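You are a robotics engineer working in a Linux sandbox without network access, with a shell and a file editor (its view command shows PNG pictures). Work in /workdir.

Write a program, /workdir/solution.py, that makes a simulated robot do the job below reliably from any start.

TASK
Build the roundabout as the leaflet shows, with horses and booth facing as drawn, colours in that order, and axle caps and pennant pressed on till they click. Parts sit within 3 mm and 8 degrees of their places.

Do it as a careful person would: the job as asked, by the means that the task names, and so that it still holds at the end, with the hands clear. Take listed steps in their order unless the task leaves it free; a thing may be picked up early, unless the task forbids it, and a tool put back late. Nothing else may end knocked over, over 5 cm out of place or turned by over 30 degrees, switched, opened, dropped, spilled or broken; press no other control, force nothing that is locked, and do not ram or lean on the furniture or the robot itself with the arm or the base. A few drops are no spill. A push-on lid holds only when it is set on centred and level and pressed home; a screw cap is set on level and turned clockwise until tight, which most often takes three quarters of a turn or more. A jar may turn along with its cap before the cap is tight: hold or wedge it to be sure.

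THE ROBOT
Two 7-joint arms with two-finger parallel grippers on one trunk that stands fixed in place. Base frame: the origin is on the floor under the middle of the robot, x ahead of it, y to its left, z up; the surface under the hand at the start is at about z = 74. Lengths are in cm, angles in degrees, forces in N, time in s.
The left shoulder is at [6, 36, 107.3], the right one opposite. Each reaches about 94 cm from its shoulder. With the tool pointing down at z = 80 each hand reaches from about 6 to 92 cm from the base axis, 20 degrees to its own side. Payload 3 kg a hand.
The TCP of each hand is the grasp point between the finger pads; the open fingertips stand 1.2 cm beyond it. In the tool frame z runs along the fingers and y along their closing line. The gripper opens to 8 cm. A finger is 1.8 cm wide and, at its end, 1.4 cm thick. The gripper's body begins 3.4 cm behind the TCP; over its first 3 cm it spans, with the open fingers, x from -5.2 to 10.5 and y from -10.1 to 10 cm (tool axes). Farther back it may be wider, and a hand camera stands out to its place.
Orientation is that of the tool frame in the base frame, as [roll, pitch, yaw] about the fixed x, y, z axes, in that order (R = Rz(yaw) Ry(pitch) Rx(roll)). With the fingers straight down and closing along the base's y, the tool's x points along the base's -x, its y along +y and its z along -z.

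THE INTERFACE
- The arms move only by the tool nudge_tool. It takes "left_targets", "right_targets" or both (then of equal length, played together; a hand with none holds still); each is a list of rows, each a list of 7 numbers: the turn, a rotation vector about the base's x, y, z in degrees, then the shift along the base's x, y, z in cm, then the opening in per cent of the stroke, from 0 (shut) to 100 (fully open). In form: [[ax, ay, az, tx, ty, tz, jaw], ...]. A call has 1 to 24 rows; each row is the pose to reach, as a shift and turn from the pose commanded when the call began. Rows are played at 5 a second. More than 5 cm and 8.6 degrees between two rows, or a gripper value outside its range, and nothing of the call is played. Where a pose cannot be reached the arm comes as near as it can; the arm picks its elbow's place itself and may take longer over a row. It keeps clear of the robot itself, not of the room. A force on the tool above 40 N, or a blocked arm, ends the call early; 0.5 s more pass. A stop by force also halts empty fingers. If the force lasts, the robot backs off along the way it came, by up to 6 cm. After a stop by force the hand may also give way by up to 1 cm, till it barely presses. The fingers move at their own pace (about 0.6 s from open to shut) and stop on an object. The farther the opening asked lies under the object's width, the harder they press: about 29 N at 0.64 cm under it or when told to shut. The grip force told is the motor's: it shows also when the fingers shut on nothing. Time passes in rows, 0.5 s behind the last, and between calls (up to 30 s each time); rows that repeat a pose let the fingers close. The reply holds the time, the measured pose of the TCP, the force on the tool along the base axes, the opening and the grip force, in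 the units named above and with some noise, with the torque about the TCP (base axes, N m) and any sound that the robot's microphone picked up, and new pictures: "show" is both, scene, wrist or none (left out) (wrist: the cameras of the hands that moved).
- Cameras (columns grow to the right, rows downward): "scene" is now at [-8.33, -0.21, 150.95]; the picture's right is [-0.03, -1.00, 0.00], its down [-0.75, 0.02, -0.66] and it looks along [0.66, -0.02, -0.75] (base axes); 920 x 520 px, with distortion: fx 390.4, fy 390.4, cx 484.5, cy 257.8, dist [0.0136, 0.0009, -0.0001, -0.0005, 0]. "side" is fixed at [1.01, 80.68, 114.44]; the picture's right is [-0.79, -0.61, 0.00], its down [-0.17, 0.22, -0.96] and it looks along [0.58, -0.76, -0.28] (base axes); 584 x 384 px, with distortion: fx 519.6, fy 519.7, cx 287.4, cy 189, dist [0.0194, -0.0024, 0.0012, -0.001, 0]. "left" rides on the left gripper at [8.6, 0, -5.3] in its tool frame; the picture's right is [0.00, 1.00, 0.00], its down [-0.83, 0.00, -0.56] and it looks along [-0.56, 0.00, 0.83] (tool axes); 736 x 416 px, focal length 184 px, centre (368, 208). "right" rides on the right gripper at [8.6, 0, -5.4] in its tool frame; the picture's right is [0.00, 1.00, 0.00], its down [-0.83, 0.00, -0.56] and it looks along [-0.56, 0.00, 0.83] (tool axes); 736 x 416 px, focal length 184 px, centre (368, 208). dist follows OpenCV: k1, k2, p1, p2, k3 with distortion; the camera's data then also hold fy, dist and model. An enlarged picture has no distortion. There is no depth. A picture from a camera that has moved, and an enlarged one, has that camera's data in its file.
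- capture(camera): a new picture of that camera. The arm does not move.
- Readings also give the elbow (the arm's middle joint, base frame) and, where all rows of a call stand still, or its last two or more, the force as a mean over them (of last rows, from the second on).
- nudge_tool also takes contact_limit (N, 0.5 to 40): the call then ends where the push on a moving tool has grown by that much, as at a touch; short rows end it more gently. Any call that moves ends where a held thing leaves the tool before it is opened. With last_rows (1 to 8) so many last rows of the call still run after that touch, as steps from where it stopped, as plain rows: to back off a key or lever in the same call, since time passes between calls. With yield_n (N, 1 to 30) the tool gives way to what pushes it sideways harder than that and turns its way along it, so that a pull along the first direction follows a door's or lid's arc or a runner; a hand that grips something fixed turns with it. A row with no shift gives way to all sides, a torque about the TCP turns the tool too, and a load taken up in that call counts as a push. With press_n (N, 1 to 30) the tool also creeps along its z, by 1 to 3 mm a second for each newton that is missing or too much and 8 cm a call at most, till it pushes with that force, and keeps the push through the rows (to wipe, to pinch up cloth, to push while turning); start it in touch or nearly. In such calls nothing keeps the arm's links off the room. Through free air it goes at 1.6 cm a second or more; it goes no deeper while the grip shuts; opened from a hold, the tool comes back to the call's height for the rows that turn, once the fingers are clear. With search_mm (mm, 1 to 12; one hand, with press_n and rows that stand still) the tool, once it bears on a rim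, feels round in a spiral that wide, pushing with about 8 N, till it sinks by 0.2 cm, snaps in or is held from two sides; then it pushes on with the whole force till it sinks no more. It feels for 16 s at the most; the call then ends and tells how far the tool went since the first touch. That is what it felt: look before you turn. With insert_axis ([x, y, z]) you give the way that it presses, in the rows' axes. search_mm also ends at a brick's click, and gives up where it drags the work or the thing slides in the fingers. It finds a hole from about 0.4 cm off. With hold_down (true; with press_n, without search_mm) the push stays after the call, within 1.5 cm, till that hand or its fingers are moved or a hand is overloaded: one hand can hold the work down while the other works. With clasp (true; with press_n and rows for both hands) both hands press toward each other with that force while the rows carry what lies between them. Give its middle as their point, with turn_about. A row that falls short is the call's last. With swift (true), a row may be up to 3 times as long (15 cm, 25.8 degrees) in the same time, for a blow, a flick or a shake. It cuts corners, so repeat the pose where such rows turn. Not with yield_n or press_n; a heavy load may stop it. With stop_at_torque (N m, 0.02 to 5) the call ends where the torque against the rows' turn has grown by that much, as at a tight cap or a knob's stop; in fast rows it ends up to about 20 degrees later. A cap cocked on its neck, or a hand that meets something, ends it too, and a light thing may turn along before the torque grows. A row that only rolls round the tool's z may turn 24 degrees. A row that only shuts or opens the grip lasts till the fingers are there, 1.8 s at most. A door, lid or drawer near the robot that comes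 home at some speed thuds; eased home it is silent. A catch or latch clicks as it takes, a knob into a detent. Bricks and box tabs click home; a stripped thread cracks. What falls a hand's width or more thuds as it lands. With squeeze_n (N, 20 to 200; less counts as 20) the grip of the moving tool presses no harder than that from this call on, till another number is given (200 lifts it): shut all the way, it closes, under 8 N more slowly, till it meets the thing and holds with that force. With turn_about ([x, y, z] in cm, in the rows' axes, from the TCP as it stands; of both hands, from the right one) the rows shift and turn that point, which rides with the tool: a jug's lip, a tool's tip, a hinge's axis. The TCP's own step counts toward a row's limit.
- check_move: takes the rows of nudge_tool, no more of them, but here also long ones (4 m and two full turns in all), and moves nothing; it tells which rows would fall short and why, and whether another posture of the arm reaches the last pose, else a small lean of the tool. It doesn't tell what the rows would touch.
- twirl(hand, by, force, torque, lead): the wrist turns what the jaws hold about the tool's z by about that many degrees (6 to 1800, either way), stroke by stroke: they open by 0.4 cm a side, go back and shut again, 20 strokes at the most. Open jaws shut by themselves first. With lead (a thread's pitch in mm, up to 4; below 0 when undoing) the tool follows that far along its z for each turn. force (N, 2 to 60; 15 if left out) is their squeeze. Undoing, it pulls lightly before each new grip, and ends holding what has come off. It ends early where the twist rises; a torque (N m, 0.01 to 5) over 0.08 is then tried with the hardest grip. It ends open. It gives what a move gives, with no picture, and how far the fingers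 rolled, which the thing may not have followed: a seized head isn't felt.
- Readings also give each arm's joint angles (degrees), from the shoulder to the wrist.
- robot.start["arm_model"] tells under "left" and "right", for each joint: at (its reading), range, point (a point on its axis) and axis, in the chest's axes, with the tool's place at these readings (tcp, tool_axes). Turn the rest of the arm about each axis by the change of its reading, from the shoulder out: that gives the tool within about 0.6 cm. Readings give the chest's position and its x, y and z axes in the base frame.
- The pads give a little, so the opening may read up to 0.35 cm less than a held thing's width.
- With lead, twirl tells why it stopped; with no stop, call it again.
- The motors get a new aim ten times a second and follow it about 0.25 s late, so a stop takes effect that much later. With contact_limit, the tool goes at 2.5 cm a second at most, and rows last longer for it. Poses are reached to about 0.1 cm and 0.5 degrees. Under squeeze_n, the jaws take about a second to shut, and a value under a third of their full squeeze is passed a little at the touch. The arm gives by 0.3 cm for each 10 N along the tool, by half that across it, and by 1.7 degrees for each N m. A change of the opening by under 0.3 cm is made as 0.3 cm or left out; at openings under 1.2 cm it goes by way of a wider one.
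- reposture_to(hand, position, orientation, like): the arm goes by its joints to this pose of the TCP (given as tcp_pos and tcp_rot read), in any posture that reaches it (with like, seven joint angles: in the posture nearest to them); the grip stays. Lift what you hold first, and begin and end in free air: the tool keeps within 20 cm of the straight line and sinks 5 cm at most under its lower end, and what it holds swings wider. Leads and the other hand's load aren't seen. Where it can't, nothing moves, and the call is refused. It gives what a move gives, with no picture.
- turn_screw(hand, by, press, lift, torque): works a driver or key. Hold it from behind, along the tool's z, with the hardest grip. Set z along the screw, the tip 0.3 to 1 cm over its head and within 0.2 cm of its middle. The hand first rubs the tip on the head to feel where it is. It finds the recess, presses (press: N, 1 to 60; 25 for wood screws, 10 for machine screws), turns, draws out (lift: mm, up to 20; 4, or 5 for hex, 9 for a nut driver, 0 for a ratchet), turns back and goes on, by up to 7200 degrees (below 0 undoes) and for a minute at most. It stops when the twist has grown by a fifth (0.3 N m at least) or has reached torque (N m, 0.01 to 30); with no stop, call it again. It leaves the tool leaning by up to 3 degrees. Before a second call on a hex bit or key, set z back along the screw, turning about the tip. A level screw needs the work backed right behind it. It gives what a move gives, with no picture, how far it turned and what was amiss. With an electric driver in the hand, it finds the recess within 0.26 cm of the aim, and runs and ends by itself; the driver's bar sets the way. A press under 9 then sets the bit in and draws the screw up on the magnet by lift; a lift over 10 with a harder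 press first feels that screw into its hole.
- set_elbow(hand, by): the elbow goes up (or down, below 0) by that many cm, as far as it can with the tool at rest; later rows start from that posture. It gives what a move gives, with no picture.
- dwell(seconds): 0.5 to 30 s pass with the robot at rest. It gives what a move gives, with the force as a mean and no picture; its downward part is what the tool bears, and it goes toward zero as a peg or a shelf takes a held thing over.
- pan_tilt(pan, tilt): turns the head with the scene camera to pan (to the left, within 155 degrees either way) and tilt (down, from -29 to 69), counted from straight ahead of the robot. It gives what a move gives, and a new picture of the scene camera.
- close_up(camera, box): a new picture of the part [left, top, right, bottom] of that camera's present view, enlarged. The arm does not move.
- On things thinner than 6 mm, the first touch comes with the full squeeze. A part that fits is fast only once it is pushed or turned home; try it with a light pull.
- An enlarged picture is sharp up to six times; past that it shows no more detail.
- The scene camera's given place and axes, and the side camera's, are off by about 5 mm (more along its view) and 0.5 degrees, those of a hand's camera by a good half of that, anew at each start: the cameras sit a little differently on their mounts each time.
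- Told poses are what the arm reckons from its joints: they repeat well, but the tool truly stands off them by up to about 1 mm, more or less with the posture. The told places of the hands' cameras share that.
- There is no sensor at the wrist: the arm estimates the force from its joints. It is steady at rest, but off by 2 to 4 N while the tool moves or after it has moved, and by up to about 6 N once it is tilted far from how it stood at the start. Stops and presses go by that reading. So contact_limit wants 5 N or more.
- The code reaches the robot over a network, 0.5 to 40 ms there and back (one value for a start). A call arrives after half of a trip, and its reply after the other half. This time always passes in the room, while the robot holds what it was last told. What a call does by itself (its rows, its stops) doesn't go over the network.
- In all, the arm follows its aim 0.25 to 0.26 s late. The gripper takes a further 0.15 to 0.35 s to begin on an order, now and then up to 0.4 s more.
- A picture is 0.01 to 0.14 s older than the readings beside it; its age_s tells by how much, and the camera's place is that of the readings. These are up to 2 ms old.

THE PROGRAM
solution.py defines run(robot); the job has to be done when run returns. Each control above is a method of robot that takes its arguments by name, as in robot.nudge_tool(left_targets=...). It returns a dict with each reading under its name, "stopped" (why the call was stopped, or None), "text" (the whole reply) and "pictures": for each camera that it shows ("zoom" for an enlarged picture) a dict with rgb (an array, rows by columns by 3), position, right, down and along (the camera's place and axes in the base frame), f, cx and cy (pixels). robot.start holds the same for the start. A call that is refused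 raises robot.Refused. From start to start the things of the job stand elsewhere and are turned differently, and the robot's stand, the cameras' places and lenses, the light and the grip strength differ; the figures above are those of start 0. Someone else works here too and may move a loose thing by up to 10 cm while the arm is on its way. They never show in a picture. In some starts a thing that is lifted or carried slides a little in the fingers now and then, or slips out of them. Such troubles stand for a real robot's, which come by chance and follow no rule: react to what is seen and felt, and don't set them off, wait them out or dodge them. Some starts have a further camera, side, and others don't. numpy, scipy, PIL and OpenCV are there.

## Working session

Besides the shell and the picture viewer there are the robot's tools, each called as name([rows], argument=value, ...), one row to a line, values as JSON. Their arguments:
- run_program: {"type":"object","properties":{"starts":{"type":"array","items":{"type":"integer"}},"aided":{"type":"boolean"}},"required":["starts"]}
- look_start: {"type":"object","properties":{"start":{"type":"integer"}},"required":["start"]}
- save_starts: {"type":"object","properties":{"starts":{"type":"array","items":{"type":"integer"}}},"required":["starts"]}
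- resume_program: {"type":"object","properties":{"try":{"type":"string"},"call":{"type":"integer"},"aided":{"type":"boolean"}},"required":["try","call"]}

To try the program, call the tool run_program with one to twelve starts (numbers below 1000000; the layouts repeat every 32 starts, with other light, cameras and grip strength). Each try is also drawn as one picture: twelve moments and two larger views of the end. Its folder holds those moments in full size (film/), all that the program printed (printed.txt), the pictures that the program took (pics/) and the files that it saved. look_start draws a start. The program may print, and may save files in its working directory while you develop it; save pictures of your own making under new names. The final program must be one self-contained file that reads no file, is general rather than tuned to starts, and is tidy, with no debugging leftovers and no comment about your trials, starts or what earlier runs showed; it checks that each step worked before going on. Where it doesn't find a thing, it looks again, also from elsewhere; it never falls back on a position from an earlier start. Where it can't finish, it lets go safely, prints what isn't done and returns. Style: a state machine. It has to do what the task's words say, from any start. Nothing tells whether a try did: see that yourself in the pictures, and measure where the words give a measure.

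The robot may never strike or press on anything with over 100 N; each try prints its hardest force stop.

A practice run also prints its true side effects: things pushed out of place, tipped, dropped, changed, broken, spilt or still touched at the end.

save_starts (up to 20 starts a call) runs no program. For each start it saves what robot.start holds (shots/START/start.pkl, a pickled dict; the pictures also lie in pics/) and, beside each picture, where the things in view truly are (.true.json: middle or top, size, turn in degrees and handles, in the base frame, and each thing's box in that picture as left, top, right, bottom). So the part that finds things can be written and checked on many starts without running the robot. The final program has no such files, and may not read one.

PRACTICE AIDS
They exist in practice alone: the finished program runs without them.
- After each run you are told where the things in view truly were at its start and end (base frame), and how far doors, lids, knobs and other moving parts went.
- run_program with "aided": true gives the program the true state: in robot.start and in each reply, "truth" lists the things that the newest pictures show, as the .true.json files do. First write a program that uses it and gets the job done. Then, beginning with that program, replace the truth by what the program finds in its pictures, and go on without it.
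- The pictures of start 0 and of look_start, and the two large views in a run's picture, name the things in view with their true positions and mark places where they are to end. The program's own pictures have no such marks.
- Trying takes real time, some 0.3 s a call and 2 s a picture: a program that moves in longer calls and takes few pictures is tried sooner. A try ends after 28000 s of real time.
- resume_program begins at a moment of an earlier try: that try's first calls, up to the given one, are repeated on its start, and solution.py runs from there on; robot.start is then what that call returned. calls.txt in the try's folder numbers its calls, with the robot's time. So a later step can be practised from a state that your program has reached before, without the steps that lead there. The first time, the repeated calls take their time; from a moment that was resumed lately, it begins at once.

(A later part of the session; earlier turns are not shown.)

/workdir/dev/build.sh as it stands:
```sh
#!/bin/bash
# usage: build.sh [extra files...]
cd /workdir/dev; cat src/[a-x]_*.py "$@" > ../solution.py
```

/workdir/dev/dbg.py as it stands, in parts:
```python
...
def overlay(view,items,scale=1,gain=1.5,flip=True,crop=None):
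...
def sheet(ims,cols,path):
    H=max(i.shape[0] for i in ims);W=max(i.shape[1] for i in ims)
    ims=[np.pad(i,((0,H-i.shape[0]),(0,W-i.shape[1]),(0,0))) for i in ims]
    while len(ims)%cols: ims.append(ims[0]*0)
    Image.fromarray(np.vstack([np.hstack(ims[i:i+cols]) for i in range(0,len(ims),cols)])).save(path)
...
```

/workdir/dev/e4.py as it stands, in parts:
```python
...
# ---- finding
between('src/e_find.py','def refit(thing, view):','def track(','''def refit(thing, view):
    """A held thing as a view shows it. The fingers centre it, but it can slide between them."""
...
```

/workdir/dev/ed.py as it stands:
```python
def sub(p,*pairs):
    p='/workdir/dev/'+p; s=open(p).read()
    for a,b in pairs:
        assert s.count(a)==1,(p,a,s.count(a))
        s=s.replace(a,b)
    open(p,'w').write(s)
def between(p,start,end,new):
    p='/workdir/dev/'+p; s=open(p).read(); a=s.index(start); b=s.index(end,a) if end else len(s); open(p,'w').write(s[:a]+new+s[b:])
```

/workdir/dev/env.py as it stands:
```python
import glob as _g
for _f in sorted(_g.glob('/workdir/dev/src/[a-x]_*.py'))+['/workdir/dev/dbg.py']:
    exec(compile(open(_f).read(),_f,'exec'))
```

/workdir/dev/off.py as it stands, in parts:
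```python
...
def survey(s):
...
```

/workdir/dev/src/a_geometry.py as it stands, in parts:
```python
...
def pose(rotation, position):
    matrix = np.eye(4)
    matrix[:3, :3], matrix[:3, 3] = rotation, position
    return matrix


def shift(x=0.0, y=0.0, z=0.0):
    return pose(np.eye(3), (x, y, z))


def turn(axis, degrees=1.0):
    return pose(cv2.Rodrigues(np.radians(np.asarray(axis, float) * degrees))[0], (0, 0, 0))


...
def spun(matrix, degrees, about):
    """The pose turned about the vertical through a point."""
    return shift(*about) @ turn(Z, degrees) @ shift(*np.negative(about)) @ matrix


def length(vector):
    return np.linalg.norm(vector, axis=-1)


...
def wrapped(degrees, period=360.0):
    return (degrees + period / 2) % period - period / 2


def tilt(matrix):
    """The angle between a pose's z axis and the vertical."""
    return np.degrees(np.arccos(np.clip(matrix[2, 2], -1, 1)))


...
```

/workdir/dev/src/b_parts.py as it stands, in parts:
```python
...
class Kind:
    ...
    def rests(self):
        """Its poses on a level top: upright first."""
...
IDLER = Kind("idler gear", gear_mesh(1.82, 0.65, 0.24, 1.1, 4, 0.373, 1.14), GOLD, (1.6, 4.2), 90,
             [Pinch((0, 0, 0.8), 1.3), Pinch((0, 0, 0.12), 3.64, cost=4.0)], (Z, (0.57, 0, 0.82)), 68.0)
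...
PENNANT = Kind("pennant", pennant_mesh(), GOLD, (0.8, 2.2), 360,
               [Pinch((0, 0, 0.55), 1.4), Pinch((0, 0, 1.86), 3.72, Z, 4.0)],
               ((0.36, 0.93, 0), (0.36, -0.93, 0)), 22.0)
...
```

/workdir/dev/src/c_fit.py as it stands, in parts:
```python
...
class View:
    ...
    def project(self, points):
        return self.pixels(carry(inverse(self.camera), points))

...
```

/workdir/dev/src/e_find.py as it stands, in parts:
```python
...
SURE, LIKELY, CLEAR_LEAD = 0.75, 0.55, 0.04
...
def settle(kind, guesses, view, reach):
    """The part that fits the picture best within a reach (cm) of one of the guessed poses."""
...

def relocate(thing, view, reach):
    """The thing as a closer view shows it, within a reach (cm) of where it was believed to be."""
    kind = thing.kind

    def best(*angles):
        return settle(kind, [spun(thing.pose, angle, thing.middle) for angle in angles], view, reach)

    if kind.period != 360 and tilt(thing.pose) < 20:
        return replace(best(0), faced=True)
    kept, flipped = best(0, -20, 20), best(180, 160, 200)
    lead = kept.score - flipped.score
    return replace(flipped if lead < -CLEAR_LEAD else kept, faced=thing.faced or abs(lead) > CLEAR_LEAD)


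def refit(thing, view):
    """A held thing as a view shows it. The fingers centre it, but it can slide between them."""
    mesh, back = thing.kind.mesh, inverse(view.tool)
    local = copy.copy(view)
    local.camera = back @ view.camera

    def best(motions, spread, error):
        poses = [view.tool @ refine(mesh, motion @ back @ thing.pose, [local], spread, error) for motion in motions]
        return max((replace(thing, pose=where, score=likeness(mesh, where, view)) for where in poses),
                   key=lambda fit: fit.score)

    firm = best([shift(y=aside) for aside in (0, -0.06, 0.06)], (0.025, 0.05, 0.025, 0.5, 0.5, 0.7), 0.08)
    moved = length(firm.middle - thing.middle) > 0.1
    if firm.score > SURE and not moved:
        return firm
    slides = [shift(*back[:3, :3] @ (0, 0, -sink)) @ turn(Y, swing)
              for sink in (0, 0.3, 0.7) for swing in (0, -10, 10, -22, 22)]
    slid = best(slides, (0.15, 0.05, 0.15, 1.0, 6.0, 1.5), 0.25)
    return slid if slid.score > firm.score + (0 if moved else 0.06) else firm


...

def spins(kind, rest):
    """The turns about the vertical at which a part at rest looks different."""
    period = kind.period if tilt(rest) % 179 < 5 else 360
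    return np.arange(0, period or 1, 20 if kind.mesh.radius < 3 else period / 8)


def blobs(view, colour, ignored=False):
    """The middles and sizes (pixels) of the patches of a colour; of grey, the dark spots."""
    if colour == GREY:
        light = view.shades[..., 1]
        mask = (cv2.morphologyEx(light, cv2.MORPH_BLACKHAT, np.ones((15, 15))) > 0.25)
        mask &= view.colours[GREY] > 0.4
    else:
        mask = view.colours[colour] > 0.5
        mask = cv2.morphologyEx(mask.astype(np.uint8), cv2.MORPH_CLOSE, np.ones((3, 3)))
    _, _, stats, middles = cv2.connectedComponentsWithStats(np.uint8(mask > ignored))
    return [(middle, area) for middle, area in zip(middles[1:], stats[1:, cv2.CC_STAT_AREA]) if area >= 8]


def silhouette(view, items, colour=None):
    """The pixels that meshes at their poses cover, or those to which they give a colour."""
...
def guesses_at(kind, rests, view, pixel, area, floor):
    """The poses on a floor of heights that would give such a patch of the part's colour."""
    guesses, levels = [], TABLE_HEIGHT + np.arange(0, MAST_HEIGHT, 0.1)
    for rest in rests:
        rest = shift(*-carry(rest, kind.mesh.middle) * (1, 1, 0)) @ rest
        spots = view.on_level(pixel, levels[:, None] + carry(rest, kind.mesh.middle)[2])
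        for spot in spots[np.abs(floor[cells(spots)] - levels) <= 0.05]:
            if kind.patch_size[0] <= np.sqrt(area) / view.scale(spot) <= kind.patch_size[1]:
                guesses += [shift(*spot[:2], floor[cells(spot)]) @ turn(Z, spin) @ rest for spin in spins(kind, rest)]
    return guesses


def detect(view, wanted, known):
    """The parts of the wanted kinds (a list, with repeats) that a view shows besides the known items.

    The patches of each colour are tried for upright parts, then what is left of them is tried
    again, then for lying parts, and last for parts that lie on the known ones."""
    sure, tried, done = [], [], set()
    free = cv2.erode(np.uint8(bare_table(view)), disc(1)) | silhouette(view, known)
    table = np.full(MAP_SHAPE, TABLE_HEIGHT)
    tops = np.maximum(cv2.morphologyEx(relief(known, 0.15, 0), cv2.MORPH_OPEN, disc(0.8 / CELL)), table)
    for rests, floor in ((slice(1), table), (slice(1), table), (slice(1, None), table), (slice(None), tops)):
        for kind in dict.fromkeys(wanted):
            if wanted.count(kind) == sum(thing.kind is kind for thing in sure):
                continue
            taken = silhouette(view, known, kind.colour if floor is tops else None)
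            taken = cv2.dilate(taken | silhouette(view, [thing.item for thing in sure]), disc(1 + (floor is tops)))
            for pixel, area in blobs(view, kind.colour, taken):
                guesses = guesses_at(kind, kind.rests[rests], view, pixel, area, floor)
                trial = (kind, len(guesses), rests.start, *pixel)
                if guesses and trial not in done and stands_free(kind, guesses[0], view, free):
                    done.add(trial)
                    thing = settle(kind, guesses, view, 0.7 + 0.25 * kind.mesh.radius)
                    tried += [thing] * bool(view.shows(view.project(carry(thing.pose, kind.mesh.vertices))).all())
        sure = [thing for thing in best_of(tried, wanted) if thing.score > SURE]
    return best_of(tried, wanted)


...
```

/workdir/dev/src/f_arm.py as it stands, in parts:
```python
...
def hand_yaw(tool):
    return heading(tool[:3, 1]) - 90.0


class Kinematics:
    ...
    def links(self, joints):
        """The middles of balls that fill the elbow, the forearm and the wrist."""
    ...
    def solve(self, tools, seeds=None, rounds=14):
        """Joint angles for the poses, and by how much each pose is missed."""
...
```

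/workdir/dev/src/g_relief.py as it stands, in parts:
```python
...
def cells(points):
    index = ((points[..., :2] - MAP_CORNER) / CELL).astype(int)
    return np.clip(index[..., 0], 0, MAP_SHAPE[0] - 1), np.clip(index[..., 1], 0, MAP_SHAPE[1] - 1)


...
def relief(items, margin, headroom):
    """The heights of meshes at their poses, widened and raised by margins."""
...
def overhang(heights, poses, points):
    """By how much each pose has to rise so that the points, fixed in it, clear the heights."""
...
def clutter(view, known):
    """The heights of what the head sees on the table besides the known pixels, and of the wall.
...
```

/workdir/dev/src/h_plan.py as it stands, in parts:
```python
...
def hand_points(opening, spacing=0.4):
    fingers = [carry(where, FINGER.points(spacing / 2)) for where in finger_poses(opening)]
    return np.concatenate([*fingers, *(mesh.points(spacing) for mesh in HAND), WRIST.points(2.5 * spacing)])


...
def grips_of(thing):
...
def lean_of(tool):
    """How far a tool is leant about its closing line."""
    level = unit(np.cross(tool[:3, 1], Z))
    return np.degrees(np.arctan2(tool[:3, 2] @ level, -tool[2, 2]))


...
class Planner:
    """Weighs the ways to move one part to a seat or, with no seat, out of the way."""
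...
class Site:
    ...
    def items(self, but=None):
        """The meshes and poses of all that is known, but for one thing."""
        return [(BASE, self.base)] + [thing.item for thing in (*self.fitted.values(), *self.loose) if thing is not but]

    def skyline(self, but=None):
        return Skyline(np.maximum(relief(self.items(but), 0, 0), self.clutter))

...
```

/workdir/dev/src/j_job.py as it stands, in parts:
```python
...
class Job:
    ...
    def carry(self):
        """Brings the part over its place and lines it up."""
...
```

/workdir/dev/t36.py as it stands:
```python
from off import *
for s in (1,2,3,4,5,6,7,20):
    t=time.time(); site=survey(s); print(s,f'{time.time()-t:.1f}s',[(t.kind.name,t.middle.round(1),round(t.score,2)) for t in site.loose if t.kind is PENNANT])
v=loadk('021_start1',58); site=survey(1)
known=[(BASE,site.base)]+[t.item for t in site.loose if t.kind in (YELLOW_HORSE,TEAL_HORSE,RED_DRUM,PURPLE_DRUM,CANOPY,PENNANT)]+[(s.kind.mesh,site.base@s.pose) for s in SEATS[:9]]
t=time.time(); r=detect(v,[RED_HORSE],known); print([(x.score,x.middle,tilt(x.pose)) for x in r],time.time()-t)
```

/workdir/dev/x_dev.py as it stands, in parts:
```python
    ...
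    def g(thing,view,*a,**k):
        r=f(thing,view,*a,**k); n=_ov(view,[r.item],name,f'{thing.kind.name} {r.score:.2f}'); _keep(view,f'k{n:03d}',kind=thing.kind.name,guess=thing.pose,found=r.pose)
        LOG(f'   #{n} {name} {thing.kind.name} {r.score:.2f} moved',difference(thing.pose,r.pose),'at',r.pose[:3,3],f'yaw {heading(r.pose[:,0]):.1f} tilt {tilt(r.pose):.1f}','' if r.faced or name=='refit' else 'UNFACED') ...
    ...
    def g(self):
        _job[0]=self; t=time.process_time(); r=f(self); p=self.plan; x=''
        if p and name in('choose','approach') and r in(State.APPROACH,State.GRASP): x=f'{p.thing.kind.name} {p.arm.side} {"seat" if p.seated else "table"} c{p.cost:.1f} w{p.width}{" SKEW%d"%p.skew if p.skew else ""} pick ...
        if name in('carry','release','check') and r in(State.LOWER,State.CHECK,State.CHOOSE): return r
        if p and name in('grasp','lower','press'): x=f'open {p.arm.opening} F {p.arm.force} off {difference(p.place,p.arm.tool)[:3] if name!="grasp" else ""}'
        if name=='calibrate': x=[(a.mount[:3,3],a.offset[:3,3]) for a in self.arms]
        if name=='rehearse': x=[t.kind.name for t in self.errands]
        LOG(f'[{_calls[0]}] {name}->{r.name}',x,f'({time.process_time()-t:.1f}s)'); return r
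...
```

```bash
cd /workdir/dev; cat > t37.py <<'EOF'
from off import *
ims=[]
for s in (1,2,4,7):
    site=survey(s); v=site.view; t=next(t for t in site.loose if t.kind is PENNANT); p=v.project(t.middle).astype(int)
    im=overlay(v,[t.item],scale=3,flip=False,gain=1.2); ims.append(im[max(0,3*p[1]-150):3*p[1]+150,3*p[0]-150:3*p[0]+150])
sheet(ims,4,'s1.png')
EOF
python t37.py; ./build.sh x_dev.py
```

```text
(no output)
```

View /workdir/dev/s1.png

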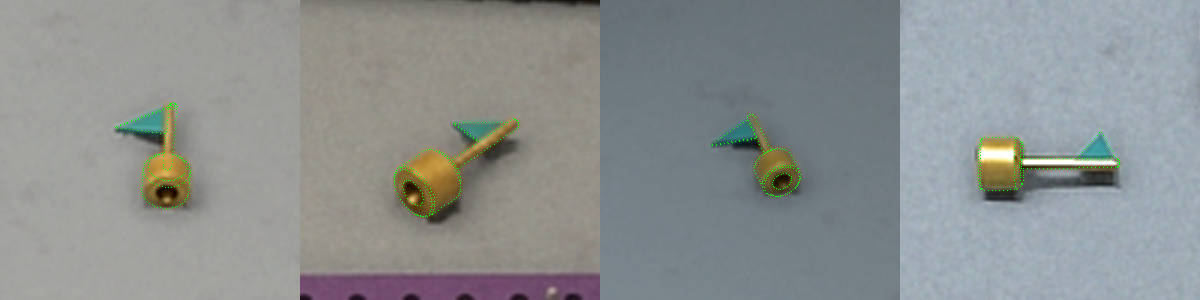

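```bash
cd /workdir/dev; cat > e6.py <<'EOF'
from ed import *
between('src/e_find.py','def relocate(thing','def refit(','''def resting(kind, rest, spot, level):
    """The poses that look different for a part in one of its rests, with its middle over a spot."""
    period = kind.period if tilt(rest) % 179 < 5 else 360
    rest = shift(*spot[:2] - carry(rest, kind.mesh.middle)[:2], level) @ rest
    return [spun(rest, spin, spot) for spin in np.arange(0, period or 1, 20 if kind.mesh.radius < 3 else period / 8)]


def relocate(thing, view, reach):
    """The thing as a closer view shows it, within a reach (cm) of where it was believed to be.
    Where it fits poorly as it was believed to lie, its other rests are tried."""
    kind = thing.kind

    def best(*angles):
        return settle(kind, [spun(thing.pose, angle, thing.middle) for angle in angles], view, reach)

    if kind.period != 360 and tilt(thing.pose) < 20:
        seen = replace(best(0), faced=True)
    else:
        kept, flipped = best(0, -20, 20), best(180, 160, 200)
        lead = kept.score - flipped.score
        seen = replace(flipped if lead < -CLEAR_LEAD else kept, faced=thing.faced or abs(lead) > CLEAR_LEAD)
    if seen.score > SURE:
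        return seen
    level = carry(thing.pose, kind.mesh.vertices)[:, 2].min()
    other = settle(kind, [guess for rest in kind.rests for guess in resting(kind, rest, thing.middle, level)],
                   view, reach + 0.7)
    return other if other.score > max(seen.score + 2 * CLEAR_LEAD, LIKELY + 0.1) else seen


''')
between('src/e_find.py','def spins(kind','def blobs(','')
sub('src/e_find.py',('''        rest = shift(*-carry(rest, kind.mesh.middle) * (1, 1, 0)) @ rest
        spots''','''        spots'''),
('[shift(*spot[:2], floor[cells(spot)]) @ turn(Z, spin) @ rest for spin in spins(kind, rest)]','resting(kind, rest, spot, floor[cells(spot)])'),
('''                guesses = guesses_at(kind, kind.rests[rests], view, pixel, area, floor)
                trial = (kind, len(guesses), rests.start, *pixel)
''','''                guesses = guesses_at(kind, rests, view, pixel, area, floor)
                trial = (kind, len(guesses), *pixel)
'''),
('''    for rests, floor in ((slice(1), table), (slice(1), table), (slice(1, None), table), (slice(None), tops)):
''','''    for lying, floor in ((False, table), (False, table), (True, table), (True, tops)):
'''),
('''            taken = silhouette(view, known, kind''','''            rests = kind.rests if lying or kind is PENNANT or len(wanted) < 5 else kind.rests[:1]
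            taken = silhouette(view, known, kind'''),
('''    The patches of each colour are tried for upright parts, then what is left of them is tried
    again, then for lying parts, and last for parts that lie on the known ones."""''','''    The patches of each colour are tried, where many parts are wanted at first only for standing
    ones. What is left of them is tried again, and last for parts that lie on the known items."""'''))
EOF
python e6.py; rm det*.pkl; python t36.py; ./build.sh x_dev.py
```

```text
detected 18 0.7834969089695042 ['pennant']
1 11.0s [('pennant', array([67.6, -9.5, 74.5]), np.float64(0.78))]
detected 18 0.7459682598248085 ['pennant']
2 18.7s [('pennant', array([81.9, -2.3, 74.5]), np.float64(0.75))]
detected 18 0.7696979768855395 ['pennant']
3 12.8s [('pennant', array([ 58.1, -11.4,  74.5]), np.float64(0.79))]
detected 18 0.7162928909389387 ['pennant']
4 9.7s [('pennant', array([ 87.5, -20.9,  74.5]), np.float64(0.72))]
detected 18 0.7994088645384229 ['pennant']
5 15.7s [('pennant', array([ 75.3, -29.5,  74.5]), np.float64(0.8))]
detected 18 0.7890745206040058 ['pennant']
6 15.6s [('pennant', array([ 71. , -26. ,  74.5]), np.float64(0.84))]
detected 18 0.7598565126492359 ['pennant']
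7 12.0s [('pennant', array([53.6,  9. , 74.5]), np.float64(0.76))]
detected 18 0.7930463130123526 ['pennant']
20 12.0s [('pennant', array([84.5,  6.3, 74.5]), np.float64(0.79))]
[(np.float64(0.7776170572960636), array([49.039, -8.882, 75.615]), np.float64(86.71871123107371))] 2.06327486038208
```

run_program(starts=[0,1,2,4,10,6], aided=true)

```text
start 0: the program ran to its end; ended at 926 s after 697 calls; force stops 0; side effects: none; picture: runs/022_start0/film.png
truly, at the start (base frame, cm): thrust collar middle [63.5, -6.7, 74.4], turned 61.0 degrees; large gear middle [44.8, 17.3, 75.2], turned 26.0 degrees; idler gear middle [43.0, -3.0, 74.5], turned -11.0 degrees; red crank wheel middle [53.0, -29.7, 75.5], turned 108.0 degrees; pay booth middle [42.5, -9.6, 76.1], turned 164.0 degrees; roundabout deck middle [63.5, 29.1, 75.0], turned -28.0 degrees; red horse middle [54.1, 9.0, 75.9], turned 98.0 degrees; teal horse middle [71.7, -27.3, 75.9], turned 158.0 degrees; yellow horse middle [75.5, -5.9, 75.9], turned -77.0 degrees; red horse middle [80.2, -7.5, 75.9], turned -162.0 degrees; teal horse middle [46.4, 7.1, 75.9], turned 178.0 degrees; yellow horse middle [65.7, -15.8, 75.9], turned -148.0 degrees; purple striped drum middle [50.5, -17.8, 75.1], turned 42.0 degrees; red striped drum middle [58.7, -12.6, 75.1], turned 60.0 degrees; striped canopy middle [82.7, -31.7, 75.3], turned -91.0 degrees; axle cap middle [71.7, -20.4, 74.5], turned 88.0 degrees
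truly, at the end (base frame, cm): thrust collar middle [64.7, 8.0, 76.4], turned 121.0 degrees; large gear middle [64.7, 8.0, 78.0], turned 150.0 degrees; idler gear middle [64.7, 2.5, 77.3], turned 90.0 degrees; red crank wheel middle [64.7, -0.6, 78.3], turned -90.0 degrees; pay booth middle [69.1, -0.3, 78.1], turned -90.0 degrees; roundabout deck middle [64.7, 8.0, 80.2], turned -151.0 degrees; red horse middle [60.2, 8.1, 81.3], turned -91.0 degrees; teal horse middle [62.4, 4.1, 81.3], turned -31.0 degrees; yellow horse middle [62.5, 12.0, 81.3], turned -151.0 degrees; red horse middle [69.3, 8.0, 81.3], turned 89.0 degrees; teal horse middle [67.1, 12.0, 81.3], turned 149.0 degrees; yellow horse middle [67.0, 4.1, 81.3], turned 29.0 degrees; purple striped drum middle [64.7, 8.0, 82.3], turned -30.0 degrees; red striped drum middle [64.7, 8.0, 84.5], turned -30.0 degrees; striped canopy middle [64.7, 8.0, 86.9], turned -135.0 degrees; axle cap middle [64.7, 2.5, 78.5], turned 75.0 degrees
The roundabout is built.

start 1: the program ran to its end; ended at 854 s after 629 calls; force stops 0; side effects: none; picture: runs/022_start1/film.png
truly, at the start (base frame, cm): thrust collar middle [49.9, 0.3, 74.4], turned -109.0 degrees; large gear middle [44.9, 26.5, 75.2], turned -1.0 degrees; idler gear middle [69.3, -35.2, 74.5], turned -159.0 degrees; red crank wheel middle [53.5, -7.1, 75.5], turned -95.0 degrees; pay booth middle [77.5, -20.4, 76.1], turned 174.0 degrees; roundabout deck middle [73.9, 29.0, 75.0], turned 104.0 degrees; red horse middle [68.8, -19.0, 75.9], turned 111.0 degrees; teal horse middle [47.3, 11.2, 75.9], turned -134.0 degrees; yellow horse middle [55.3, -0.5, 75.9], turned 94.0 degrees; red horse middle [48.2, -19.5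, 75.9], turned 164.0 degrees; teal horse middle [53.9, -22.9, 75.9], turned 71.0 degrees; yellow horse middle [79.5, 12.0, 75.9], turned -126.0 degrees; purple striped drum middle [59.1, -28.1, 75.1], turned 56.0 degrees; red striped drum middle [46.7, -8.4, 75.1], turned 64.0 degrees; striped canopy middle [91.7, -29.5, 75.3], turned 70.0 degrees; axle cap middle [59.2, 22.0, 74.5], turned 103.0 degrees
truly, at the end (base frame, cm): thrust collar middle [64.7, 8.0, 76.4], turned -93.0 degrees; large gear middle [64.7, 8.0, 78.0], turned -150.0 degrees; idler gear middle [64.7, 2.5, 77.3], turned 77.0 degrees; red crank wheel middle [64.7, -0.5, 78.3], turned -83.0 degrees; pay booth middle [69.1, -0.2, 78.1], turned -90.0 degrees; roundabout deck middle [64.7, 8.0, 80.2], turned -90.0 degrees; red horse middle [69.3, 8.1, 81.3], turned 90.0 degrees; teal horse middle [62.4, 4.0, 81.3], turned -30.0 degrees; yellow horse middle [67.1, 4.1, 81.3], turned 30.0 degrees; red horse middle [60.1, 7.9, 81.3], turned -90.0 degrees; teal horse middle [67.0, 12.0, 81.3], turned 151.0 degrees; yellow horse middle [62.3, 12.0, 81.3], turned -150.0 degrees; purple striped drum middle [64.7, 8.0, 82.3], turned -30.0 degrees; red striped drum middle [64.7, 8.0, 84.5], turned -30.0 degrees; striped canopy middle [64.7, 8.0, 86.9], turned -135.0 degrees; axle cap middle [64.7, 2.5, 78.5], turned 12.0 degrees
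The deck slipped out of the fingers.
The red horse slipped out of the fingers.
The yellow horse slipped out of the fingers.
The roundabout is built.

start 2: the program ran to its end; ended at 834 s after 577 calls; force stops 0; side effects: none; picture: runs/022_start2/film.png
truly, at the start (base frame, cm): thrust collar middle [82.1, 9.2, 74.4], turned -109.0 degrees; large gear middle [61.9, 26.4, 75.2], turned -40.0 degrees; idler gear middle [48.1, -20.9, 74.5], turned -84.0 degrees; red crank wheel middle [69.1, -20.6, 75.5], turned -23.0 degrees; pay booth middle [76.9, -13.6, 76.1], turned 154.0 degrees; roundabout deck middle [77.3, 19.8, 75.0], turned 69.0 degrees; red horse middle [59.9, -11.0, 75.9], turned 25.0 degrees; teal horse middle [63.5, -26.0, 75.9], turned 175.0 degrees; yellow horse middle [92.8, -29.4, 75.9], turned 70.0 degrees; red horse middle [59.1, -35.6, 75.9], turned 171.0 degrees; teal horse middle [58.8, 7.4, 75.9], turned 107.0 degrees; yellow horse middle [58.1, 0.6, 75.9], turned -102.0 degrees; purple striped drum middle [80.8, -21.4, 75.1], turned 71.0 degrees; red striped drum middle [54.6, -18.5, 75.1], turned 79.0 degrees; striped canopy middle [75.8, -38.1, 75.3], turned -71.0 degrees; axle cap middle [63.7, 14.1, 74.5], turned -35.0 degrees
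truly, at the end (base frame, cm): thrust collar middle [69.7, 3.1, 76.4], turned 131.0 degrees; large gear middle [69.7, 3.0, 78.0], turned -150.0 degrees; idler gear middle [69.7, -2.5, 77.3], turned -90.0 degrees; red crank wheel middle [69.7, -5.6, 78.3], turned -91.0 degrees; pay booth middle [74.1, -5.3, 78.1], turned -90.0 degrees; roundabout deck middle [69.7, 3.0, 80.2], turned 30.0 degrees; red horse middle [65.1, 2.9, 81.3], turned -90.0 degrees; teal horse middle [67.5, -1.1, 81.3], turned -30.0 degrees; yellow horse middle [67.3, 6.9, 81.3], turned -150.0 degrees; red horse middle [74.3, 3.1, 81.3], turned 91.0 degrees; teal horse middle [71.9, 7.0, 81.3], turned 151.0 degrees; yellow horse middle [72.1, -0.9, 81.3], turned 31.0 degrees; purple striped drum middle [69.7, 3.0, 82.3], turned -150.0 degrees; red striped drum middle [69.7, 3.0, 84.5], turned -30.0 degrees; striped canopy middle [69.7, 3.0, 86.9], turned -91.0 degrees; axle cap middle [69.7, -5.6, 78.5], turned 10.0 degrees
The roundabout is built.

start 4: the program ran to its end; ended at 243 s after 135 calls; force stops 0; side effects: none; picture: runs/022_start4/film.png
truly, at the start (base frame, cm): thrust collar middle [47.2, 17.6, 74.4], turned -161.0 degrees; large gear middle [53.2, 28.2, 75.2], turned 19.0 degrees; idler gear middle [74.9, -19.7, 74.5], turned 168.0 degrees; red crank wheel middle [51.6, -14.4, 75.5], turned -128.0 degrees; pay booth middle [57.4, -14.2, 76.1], turned 83.0 degrees; roundabout deck middle [74.2, 30.4, 75.0], turned -70.0 degrees; red horse middle [51.5, -8.5, 75.9], turned -158.0 degrees; teal horse middle [74.2, -4.2, 75.9], turned 155.0 degrees; yellow horse middle [79.6, 1.8, 75.9], turned 82.0 degrees; red horse middle [52.9, 10.0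, 75.9], turned 125.0 degrees; teal horse middle [46.5, 0.4, 75.9], turned -149.0 degrees; yellow horse middle [74.6, 1.3, 75.9], turned 1.0 degrees; purple striped drum middle [66.9, -14.4, 75.1], turned 73.0 degrees; red striped drum middle [75.9, -12.1, 75.1], turned -97.0 degrees; striped canopy middle [74.2, -35.1, 75.3], turned -179.0 degrees; axle cap middle [55.1, 18.8, 74.5], turned 75.0 degrees
truly, at the end (base frame, cm): thrust collar middle [64.7, 8.0, 76.4], turned 4.0 degrees; large gear middle [64.7, 8.0, 78.0], turned -90.0 degrees; idler gear middle [74.9, -19.7, 74.5], turned 168.0 degrees; red crank wheel middle [51.6, -14.4, 75.5], turned -128.0 degrees; pay booth middle [69.1, -0.3, 78.1], turned -90.0 degrees; roundabout deck middle [74.2, 30.4, 75.0], turned -70.0 degrees; red horse middle [51.5, -8.5, 75.9], turned -158.0 degrees; teal horse middle [74.2, -4.2, 75.9], turned 155.0 degrees; yellow horse middle [79.6, 1.8, 75.9], turned 82.0 degrees; red horse middle [52.9, 10.0, 75.9], turned 125.0 degrees; teal horse middle [46.5, 0.4, 75.9], turned -149.0 degrees; yellow horse middle [74.6, 1.3, 75.9], turned 1.0 degrees; purple striped drum middle [66.9, -14.4, 75.1], turned 73.0 degrees; red striped drum middle [43.0, 13.8, 75.1], turned 120.0 degrees; striped canopy middle [74.2, -35.1, 75.3], turned -179.0 degrees; axle cap middle [55.1, 18.8, 74.5], turned 75.0 degrees
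Giving up: the idler gear would not go on
Not fitted: idler gear, crank wheel, axle cap, axle cap, deck, red horse, red horse, yellow horse, yellow horse, teal horse, teal horse, purple drum, red drum, canopy, pennant

start 10: the program ran to its end; ended at 353 s after 195 calls; force stops 0; side effects: none; picture: runs/022_start10/film.png
truly, at the start (base frame, cm): thrust collar middle [54.2, 0.5, 74.4], turned 69.0 degrees; large gear middle [66.0, 28.4, 75.2], turned -104.0 degrees; idler gear middle [87.3, 5.4, 74.5], turned 25.0 degrees; red crank wheel middle [62.8, 8.3, 75.5], turned -177.0 degrees; pay booth middle [56.7, -6.1, 76.1], turned -175.0 degrees; roundabout deck middle [80.3, 31.4, 75.0], turned -167.0 degrees; red horse middle [62.6, -1.7, 75.9], turned 145.0 degrees; teal horse middle [86.7, -1.2, 75.9], turned 60.0 degrees; yellow horse middle [49.8, -11.0, 75.9], turned -172.0 degrees; red horse middle [82.4, -20.8, 75.9], turned 129.0 degrees; teal horse middle [65.0, -16.3, 75.9], turned 53.0 degrees; yellow horse middle [64.2, -22.8, 75.9], turned 96.0 degrees; purple striped drum middle [69.4, -25.7, 75.1], turned -43.0 degrees; red striped drum middle [52.5, -17.8, 75.1], turned -28.0 degrees; striped canopy middle [85.4, -31.4, 75.3], turned 163.0 degrees; axle cap middle [91.0, 17.1, 74.5], turned 34.0 degrees
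truly, at the end (base frame, cm): thrust collar middle [74.7, 8.0, 76.4], turned -126.0 degrees; large gear middle [74.7, 8.0, 78.0], turned 150.0 degrees; idler gear middle [87.3, 5.4, 74.5], turned 25.0 degrees; red crank wheel middle [62.8, 8.3, 75.5], turned -177.0 degrees; pay booth middle [79.1, -0.3, 78.1], turned -90.0 degrees; roundabout deck middle [80.3, 31.4, 75.0], turned -167.0 degrees; red horse middle [62.6, -1.7, 75.9], turned 145.0 degrees; teal horse middle [46.0, -27.0, 75.9], turned -120.0 degrees; yellow horse middle [49.8, -11.0, 75.9], turned -172.0 degrees; red horse middle [82.4, -20.8, 75.9], turned 129.0 degrees; teal horse middle [65.0, -16.3, 75.9], turned 53.0 degrees; yellow horse middle [64.2, -22.8, 75.9], turned 96.0 degrees; purple striped drum middle [69.4, -25.7, 75.1], turned -43.0 degrees; red striped drum middle [52.5, -17.8, 75.1], turned -28.0 degrees; striped canopy middle [85.4, -31.4, 75.3], turned 163.0 degrees; axle cap middle [91.0, 17.1, 74.5], turned 34.0 degrees
Giving up: no hand can take the idler gear
Not fitted: idler gear, crank wheel, axle cap, axle cap, deck, red horse, red horse, yellow horse, yellow horse, teal horse, teal horse, purple drum, red drum, canopy, pennant

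start 6: the program ran to its end; ended at 426 s after 263 calls; force stops 0; side effects: none; picture: runs/022_start6/film.png
truly, at the start (base frame, cm): thrust collar middle [65.1, 26.7, 74.4], turned -79.0 degrees; large gear middle [50.4, 8.5, 75.2], turned 115.0 degrees; idler gear middle [52.6, -5.3, 74.5], turned -41.0 degrees; red crank wheel middle [66.9, -19.2, 75.5], turned 140.0 degrees; pay booth middle [85.7, -2.7, 76.1], turned 46.0 degrees; roundabout deck middle [78.8, 24.4, 75.0], turned -15.0 degrees; red horse middle [58.9, -11.9, 75.9], turned 69.0 degrees; teal horse middle [76.9, -17.9, 75.9], turned 159.0 degrees; yellow horse middle [49.2, -19.9, 75.9], turned -6.0 degrees; red horse middle [80.3, -6.8, 75.9], turned 162.0 degrees; teal horse middle [60.0, -29.3, 75.9], turned -164.0 degrees; yellow horse middle [70.0, -12.3, 75.9], turned 96.0 degrees; purple striped drum middle [59.2, -4.2, 75.1], turned -135.0 degrees; red striped drum middle [81.7, 5.1, 75.1], turned 131.0 degrees; striped canopy middle [89.0, -39.2, 75.3], turned 81.0 degrees; axle cap middle [64.7, 15.2, 74.5], turned -17.0 degrees
truly, at the end (base frame, cm): thrust collar middle [69.7, 3.0, 76.4], turned -140.0 degrees; large gear middle [69.7, 3.0, 78.0], turned 150.0 degrees; idler gear middle [69.7, -2.5, 77.3], turned 88.0 degrees; red crank wheel middle [69.7, -5.6, 78.3], turned -90.0 degrees; pay booth middle [74.1, -5.2, 78.1], turned -90.0 degrees; roundabout deck middle [78.8, 24.4, 75.0], turned -15.0 degrees; red horse middle [58.9, -11.9, 75.9], turned 69.0 degrees; teal horse middle [76.9, -17.9, 75.9], turned 159.0 degrees; yellow horse middle [49.2, -19.9, 75.9], turned -6.0 degrees; red horse middle [80.3, -6.8, 75.9], turned 162.0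 degrees; teal horse middle [60.0, -29.3, 75.9], turned -164.0 degrees; yellow horse middle [70.0, -12.3, 75.9], turned 96.0 degrees; purple striped drum middle [59.2, -4.2, 75.1], turned -135.0 degrees; red striped drum middle [79.4, -2.8, 75.1], turned 130.0 degrees; striped canopy middle [89.0, -39.2, 75.3], turned 81.0 degrees; axle cap middle [69.7, -2.5, 78.5], turned -153.0 degrees
The axle cap slipped out of the fingers.
Giving up: no hand can take the axle cap
Not fitted: axle cap, deck, red horse, red horse, yellow horse, yellow horse, teal horse, teal horse, purple drum, red drum, canopy, pennant
```

```bash
cd /workdir/dev; python brief.py '022_start4' '022_start10' '022_start6' | cut -c1-190 | uniq -c -f2 | cut -c6- | head -90
```

```text
 1 == 022_start4
 1    #1 detect 18/18 [('pennant', 0.72, [87.9, -20.8], 90)]
 1 [27] >> pay booth right seat c0.0 w2.8 pick [ 57.46 -14.1 76.31] y173 l-10 place [69.04 -0.16 78.31] y0 l-10 (0.4s)
 1   [27] approach->CHOOSE (0.3s)
 1 [27] >> pay booth right seat c0.1 w2.8 pick [ 57.42 -14.09 76.3 ] y-7 l0 place [69.09 -0.16 78.3 ] y-180 l0 (0.4s)
 1   [27] approach->CHOOSE (0.3s)
 1 [27] >> pay booth right seat c0.3 w2.0 pick [ 57.43 -13.98 76.3 ] y83 l-29 place [69.09 -0.27 78.3 ] y-90 l-29 (0.4s)
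 1   [27] approach->CHOOSE (0.3s)
 1 [27] >> pay booth left seat c0.3 w2.8 pick [ 57.46 -14.1 76.31] y173 l-10 place [69.04 -0.16 78.31] y0 l-10 (0.4s)
 1   [36] approach->CHOOSE (1.4s)
 1 [108] >> idler gear right seat c1.8 w1.3 pick [ 74.93 -19.51 75.77] y110 l-20 place [64.64 2.63 78.57] y-60 l-20 (0.5s)
 1   [110] approach->CHOOSE (0.4s)
 1 [110] >> idler gear right seat c1.8 w1.3 pick [ 74.94 -19.54 75.77] y-70 l-20 place [64.64 2.63 78.57] y-60 l-20 (0.5s)
 1   [110] approach->CHOOSE (0.3s)
 1 [110] >> idler gear right seat c1.8 w1.3 pick [ 74.95 -19.52 75.77] y35 l-20 place [64.64 2.63 78.57] y-45 l-20 (0.5s)
 1   [110] approach->CHOOSE (0.3s)
 1 [110] >> idler gear right seat c2.0 w1.3 pick [ 74.92 -19.53 75.77] y-160 l-20 place [64.64 2.63 78.57] y-60 l-20 (0.5s)
 1   [110] approach->CHOOSE (0.3s)
 1 [110] >> idler gear right seat c2.1 w1.3 pick [ 74.93 -19.53 75.73] y-10 l10 place [64.63 2.64 78.53] y90 l10 (0.5s)
 1   [110] approach->CHOOSE (0.3s)
 1 [110] >> idler gear right seat c2.1 w1.3 pick [ 74.94 -19.53 75.73] y170 l10 place [64.63 2.64 78.53] y90 l10 (0.5s)
 1   [110] approach->CHOOSE (0.3s)
 1 [110] >> idler gear right seat c2.1 w1.3 pick [ 74.93 -19.53 75.73] y80 l10 place [64.63 2.64 78.53] y90 l10 (0.5s)
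 1   [110] approach->CHOOSE (0.3s)
 1 [110] >> idler gear right seat c2.4 w1.3 pick [ 74.94 -19.54 75.77] y110 l20 place [64.64 2.63 78.57] y120 l20 (0.5s)
 1   [110] approach->CHOOSE (0.3s)
 1 [110] >> idler gear right seat c2.4 w1.3 pick [ 74.92 -19.53 75.77] y20 l20 place [64.64 2.63 78.57] y120 l20 (0.5s)
 1   [110] approach->CHOOSE (0.3s)
 1 [110] >> idler gear right seat c2.4 w1.3 pick [ 74.92 -19.52 75.77] y-40 l20 place [64.62 2.63 78.57] y60 l20 (0.5s)
 1   [110] approach->CHOOSE (0.3s)
 1 [110] >> idler gear right seat c2.4 w1.3 pick [ 74.95 -19.54 75.77] y140 l20 place [64.62 2.63 78.57] y60 l20 (0.5s)
 1   [110] approach->CHOOSE (0.3s)
 1 [110] >> idler gear right seat c2.4 w1.3 pick [ 74.93 -19.54 75.77] y50 l20 place [64.62 2.63 78.57] y60 l20 (0.5s)
 1   [110] approach->CHOOSE (0.3s)
 1 [110] >> idler gear right seat c2.6 w1.3 pick [ 74.95 -19.52 75.77] y-160 l20 place [64.64 2.63 78.57] y120 l20 (0.5s)
 1   [110] approach->CHOOSE (0.3s)
 1 [110] >> idler gear right seat c2.8 w1.3 pick [ 74.95 -19.54 75.77] y-40 l-20 place [64.64 2.64 78.57] y-30 l-20 (0.5s)
 1   [110] approach->CHOOSE (0.3s)
 1 [110] >> idler gear right seat c2.8 w1.3 pick [ 74.92 -19.52 75.77] y140 l-20 place [64.64 2.64 78.57] y-30 l-20 (0.5s)
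 1   [110] approach->CHOOSE (0.3s)
 1 [110] >> idler gear right seat c2.9 w1.3 pick [ 74.94 -19.51 75.77] y65 l-20 place [64.64 2.64 78.62] y-15 l-20 (0.5s)
 1   [110] approach->CHOOSE (0.3s)
 1 [110] >> idler gear right seat c2.9 w1.3 pick [ 74.95 -19.53 75.77] y5 l-20 place [64.62 2.64 78.59] y-165 l-20 (0.5s)
 1   [110] approach->CHOOSE (0.3s)
 1 [110] >> idler gear right seat c3.2 w1.3 pick [ 74.92 -19.62 75.89] y-100 l-38 place [64.53 2.64 78.69] y180 l-38 (0.5s)
 1   [110] approach->CHOOSE (0.3s)
 1 [110] >> idler gear right seat c3.4 w1.3 pick [ 74.84 -19.51 75.89] y170 l-38 place [64.53 2.64 78.69] y180 l-38 (0.5s)
 1   [110] approach->CHOOSE (0.3s)
 1 [110] >> idler gear right seat c3.4 w1.3 pick [ 74.93 -19.51 75.77] y-70 l20 place [64.64 2.63 78.57] y120 l20 (0.5s)
 1   [110] approach->CHOOSE (0.3s)
 1 [110] >> idler gear right seat c4.5 w1.3 pick [ 75.02 -19.76 75.87] y-70 l-46 place [64.75 2.43 79.16] y-60 l-46 (0.6s)
 1   [110] approach->CHOOSE (0.3s)
 1 [110] >> idler gear right seat c5.5 w1.3 pick [ 74.85 -19.29 75.87] y110 l-46 place [64.75 2.43 79.16] y-60 l-46 (0.6s)
 1   [110] approach->CHOOSE (0.3s)
 1   [110] choose->CHOOSE (1.0s)
 1   [110] choose->APPROACH red drum right table c6.0 w2.4 pick [ 75.99 -11.95 75.91] y157 l-10 place [ 40.97 -16.03 75.95] y45 l-10 (0.7s)
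 1   [110] approach->CHOOSE (0.3s)
 1   [110] choose->APPROACH red drum right table c6.0 w2.4 pick [ 75.91 -11.96 75.91] y37 l-10 place [ 40.97 -16.03 75.95] y45 l-10 (0.7s)
 1   [110] approach->CHOOSE (0.3s)
 1   [110] choose->APPROACH red drum right table c6.0 w2.4 pick [ 75.92 -11.9 75.91] y-53 l-10 place [ 40.97 -16.03 75.95] y45 l-10 (0.8s)
 1   [110] approach->CHOOSE (0.3s)
 1   [110] choose->APPROACH red drum right table c6.0 w2.4 pick [ 75.91 -11.92 75.91] y-23 l-10 place [ 40.97 -16.03 75.95] y45 l-10 (0.7s)
 1   [110] approach->CHOOSE (0.3s)
 1   [110] choose->APPROACH red drum right table c6.0 w2.4 pick [ 75.99 -11.93 75.91] y-173 l-10 place [ 40.97 -16.03 75.95] y45 l-10 (0.7s)
 1   [110] approach->CHOOSE (0.3s)
 1   [110] choose->APPROACH red drum right table c6.0 w2.4 pick [ 75.93 -11.98 75.91] y67 l-10 place [ 40.97 -16.03 75.95] y45 l-10 (0.8s)
 1   [110] approach->CHOOSE (0.3s)
 1   [110] choose->APPROACH red drum right table c6.0 w2.4 pick [ 75.96 -11.98 75.91] y97 l-10 place [ 40.97 -16.03 75.95] y45 l-10 (0.7s)
 1   [110] approach->CHOOSE (0.3s)
 1   [110] choose->APPROACH red drum right table c6.0 w2.4 pick [ 75.91 -11.94 75.91] y7 l-10 place [ 40.97 -16.03 75.95] y45 l-10 (0.8s)
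 1   [110] approach->CHOOSE (0.3s)
 1   [110] choose->APPROACH red drum right table c6.0 w2.4 pick [ 75.98 -11.97 75.91] y127 l-10 place [ 40.97 -16.03 75.95] y45 l-10 (0.8s)
 1   [110] approach->CHOOSE (0.3s)
 1   [110] choose->APPROACH red drum left table c6.6 w2.4 pick [ 75.84 -11.92 75.9 ] y172 l-29 place [43.09 14.05 75.94] y30 l-29 (1.7s)
 1 [133] >> idler gear right seat c5.0 w1.3 pick [ 74.98 -19.28 75.87] y80 l-46 place [64.38 2.65 78.67] y180 l-46 (0.6s)
 1   [135] approach->CHOOSE (0.4s)
 1   [135] choose->CHOOSE (1.1s)
 1   [135] choose->APPROACH purple drum right table c6.0 w2.4 pick [ 66.97 -14.3 75.91] y166 l-10 place [39. -8.04 75.95] y90 l-10 (0.7s)
 1   [135] approach->CHOOSE (0.3s)
 1   [135] choose->APPROACH purple drum right table c6.0 w2.4 pick [ 66.88 -14.28 75.91] y-14 l-10 place [38.96 -8. 75.95] y0 l-10 (0.8s)
 1   [135] approach->CHOOSE (0.3s)
 1   [135] choose->APPROACH purple drum right table c6.0 w2.4 pick [ 66.96 -14.32 75.91] y136 l-10 place [39.02 -8.04 75.95] y120 l-10 (0.7s)
 1   [135] approach->CHOOSE (0.3s)
 1   [135] choose->APPROACH purple drum right table c6.0 w2.4 pick [ 66.94 -14.33 75.91] y106 l-10 place [38.96 -8.02 75.95] y30 l-10 (0.7s)
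 1   [135] approach->CHOOSE (0.3s)
 1   [135] choose->APPROACH purple drum right table c6.0 w2.4 pick [ 66.9 -14.33 75.91] y61 l-10 place [38.96 -8.01 75.95] y15 l-10 (0.7s)
 1   [135] approach->CHOOSE (0.3s)
 1   [135] choose->RETREAT (0.0s)
 1   elbow-wall 12.089999999999996 cpu 83.917316129
 2   snaps 0
```

```bash
cd /workdir/dev; python brief.py '022_start10' '022_start6' | cut -c1-170 | grep -v "approach->CHOOSE\|choose->CHOOSE" | awk '{k=$1 $2 $3 $4 $5; if(k!=p) print; p=k}' | head -70
```

```text
== 022_start10
   #1 detect 18/18 [('pennant', 0.7, [82.1, -9.0], 90)]
  [37] rehearse->CHOOSE ['idler gear', 'teal horse', 'pennant'] (12.8s)
  [37] choose->APPROACH teal horse right table c11.7 w1.05 SKEW-32 pick [86.41 -1.36 76.83] y-152 l-38 place [ 46.14 -27.24 76.87] y-60 l-38 (0.4s)
  [60] choose->APPROACH pennant right table c11.7 w1.4 pick [83.21 -8.31 75.62] y-170 l-38 place [45.72 -2.58 75.6 ] y141 l31 (0.2s)
   #9 relocate pennant 0.86 moved [ -0.14 -0.07 -0. 0. 0. -16.67] at [45.13 -2.28 74. ] yaw -165.4 tilt 0.0
[82] >> pay booth right seat c0.4 w2.0 pick [56.91 -6.1 76.28] y3 l-38 place [79.07 -0.48 78.28] y-90 l-38 (0.4s)
   #11 relocate pay booth 0.89 moved [ 0.07 -0.04 -0. 0. 0. 179.59] at [56.74 -6.22 74. ] yaw -175.4 tilt 0.0
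[92] >> pay booth right seat c0.8 w2.0 pick [56.63 -6.22 76.3 ] y-175 l-29 place [79.07 -0.41 78.3 ] y-90 l-29 (0.4s)
   call 105 reposture_to REFUSED it found no way there; nothing moved right [79. -0. 90.]
   call 107 reposture_to REFUSED it found no way there; nothing moved right [ 79. -0. 106.]
[151] >> large gear left seat c2.0 w1.8 pick [66.22 28.06 76.1 ] y-44 l-46 place [74.46 7.92 79.02] y-150 l-46 (0.8s)
  [175] choose->SEARCH (14.6s)
   #27 detect 0/0 []
  [184] choose->SEARCH (15.5s)
   #28 detect 0/0 []
  [193] choose->RETREAT (14.9s)
  elbow-wall 14.399999999999991 cpu 119.19450352
  snaps 0
== 022_start6
  [37] rehearse->CHOOSE ['red drum'] (13.8s)
  [37] choose->APPROACH red drum left table c6.6 w2.4 pick [81.61 5.36 75.88] y103 l-38 place [45.15 19.91 75.92] y-30 l-38 (0.6s)
   TRUTH call 41: red striped drum at [80. -0.9 75.1] unknown
   TRUTH call 42: red striped drum at [79.4 -2.8 75.1] unknown
   #2 relocate red drum 0.04 moved [ 0.82 1.04 -0. 0. 0. -0.11] at [82.47 6.22 74. ] yaw 13.2 tilt 0.0
  [44] approach->SEARCH (0.5s)
   #3 detect 1/1 [('red drum', 0.79, [79.4, -2.8], 0)]
  [53] choose->APPROACH pay booth right table c8.6 w2.0 pick [85.57 -2.77 76.28] y44 l37 place [ 42.17 -11. 76.48] y-180 l31 (1.0s)
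  [58] choose->APPROACH pay booth right table c7.9 w2.0 pick [85.36 -2.96 76.57] y46 l31 place [41.06 -2. 76.61] y-180 l31 (1.0s)
[201] >> axle cap right seat c1.8 w1.3 pick [ 77.2 -23.61 75.57] y-180 l-20 place [69.71 -2.46 79.49] y-30 l-20 (0.8s)
   call 214: stopped (right hand): the held thing left the tool; the commanded pose {'stopped (right hand)': 'the held thing left the tool; the commanded pose is now the 
  [214] recover->SEARCH (0.0s)
   #36 detect 1/1 [('axle cap', 0.9, [72.8, -21.4], 180)]
[224] >> axle cap left seat c1.8 w1.3 pick [64.73 15.22 75.57] y-15 l-20 place [69.69 -2.46 79.49] y-150 l-20 (1.4s)
   #42 relocate axle cap 0.84 moved [ -0.07 -0.04 -0. 0.05 0.04 -20.3 ] at [ 72.78 -21.48 75.1 ] yaw 159.7 tilt 179.9 UNFACED
   #44 relocate axle cap 0.87 moved [ 0.02 0.03 -0. 0.06 0.09 -20.55] at [ 72.83 -21.44 75.1 ] yaw 137.6 tilt 179.9 UNFACED
  [261] choose->RETREAT (10.3s)
  elbow-wall 20.089999999999996 cpu 108.317881265
  snaps 1
```

```bash
cd /workdir/dev; cat > t38.py <<'EOF'
from off import *
site=survey(10); t=next(t for t in site.loose if t.kind is IDLER); site.loose=[o for o in site.loose if o is t or length(o.middle-t.middle)>12]; print(t.middle,site.base[:3,3])
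P=Planner(site,t,None); g=grips_of(t); tools=t.pose@g.tools
h=np.maximum(P.tight,relief([t.item],.12,.06)); g0=g.widths==1.3; tools=tools[g0]
ov=overhang(h,tools,hand_points(2.0))
for arm in site.arms:
    K=arm.kinematics; j,m=K.solve(tools); room=np.minimum(j-K.limits[:,0],K.limits[:,1]-j); room[:,3]=np.minimum(room[:,3],j[:,3]-27)
    L=K.links(j); r,c=cells(L); cl=(L[...,2]-P.skyline.arm[r//10,c//10])
    seen=set()
    for k in np.argsort(ov):
        key=(round(wrapped(hand_yaw(tools[k]))),round(lean_of(tools[k])))
        if m[k]<.3 and key not in seen and ov[k]<1: seen.add(key); print(arm.side,key,f'room {room[k].min():.0f}@{room[k].argmin()} over {ov[k]:.2f} link {cl[k].min():.1f}@{cl[k].argmin()}',L[k,cl[k].argmin()].round(1))
print((site.clutter[780:900:10,760:960:20]-74).round().astype(int))
EOF
python t38.py
```

```text
detected 18 0.7043756514468729 ['pennant']
[88.153  5.428 74.55 ] [75.46   8.031 76.   ]
left (142, -38) room -2@6 over -0.11 link -9.0@1 [76.9 11.4 85.7]
left (127, -38) room -24@6 over -0.10 link -6.8@1 [78.3 12.6 86.4]
left (157, -29) room -0@3 over -0.06 link -8.0@1 [77.5  9.7 87.1]
left (172, -29) room -0@3 over -0.05 link -7.9@1 [77.1  8.6 87.3]
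[[0 0 0 0 0 0 0 0 0 0]
 [0 0 0 0 0 0 0 0 0 0]
 [0 0 0 0 0 0 0 0 0 0]
 [0 0 0 0 0 0 0 0 0 0]
 [0 0 0 0 0 0 0 0 0 0]
 [0 0 0 0 0 0 0 0 0 0]
 [0 0 0 0 0 0 0 0 0 0]
 [0 0 0 0 0 0 0 0 0 0]
 [3 3 3 3 3 3 3 3 3 3]
 [4 4 4 4 4 4 4 4 4 4]
 [7 7 7 7 7 7 7 7 7 7]
 [8 8 8 8 8 8 8 8 8 8]]
```

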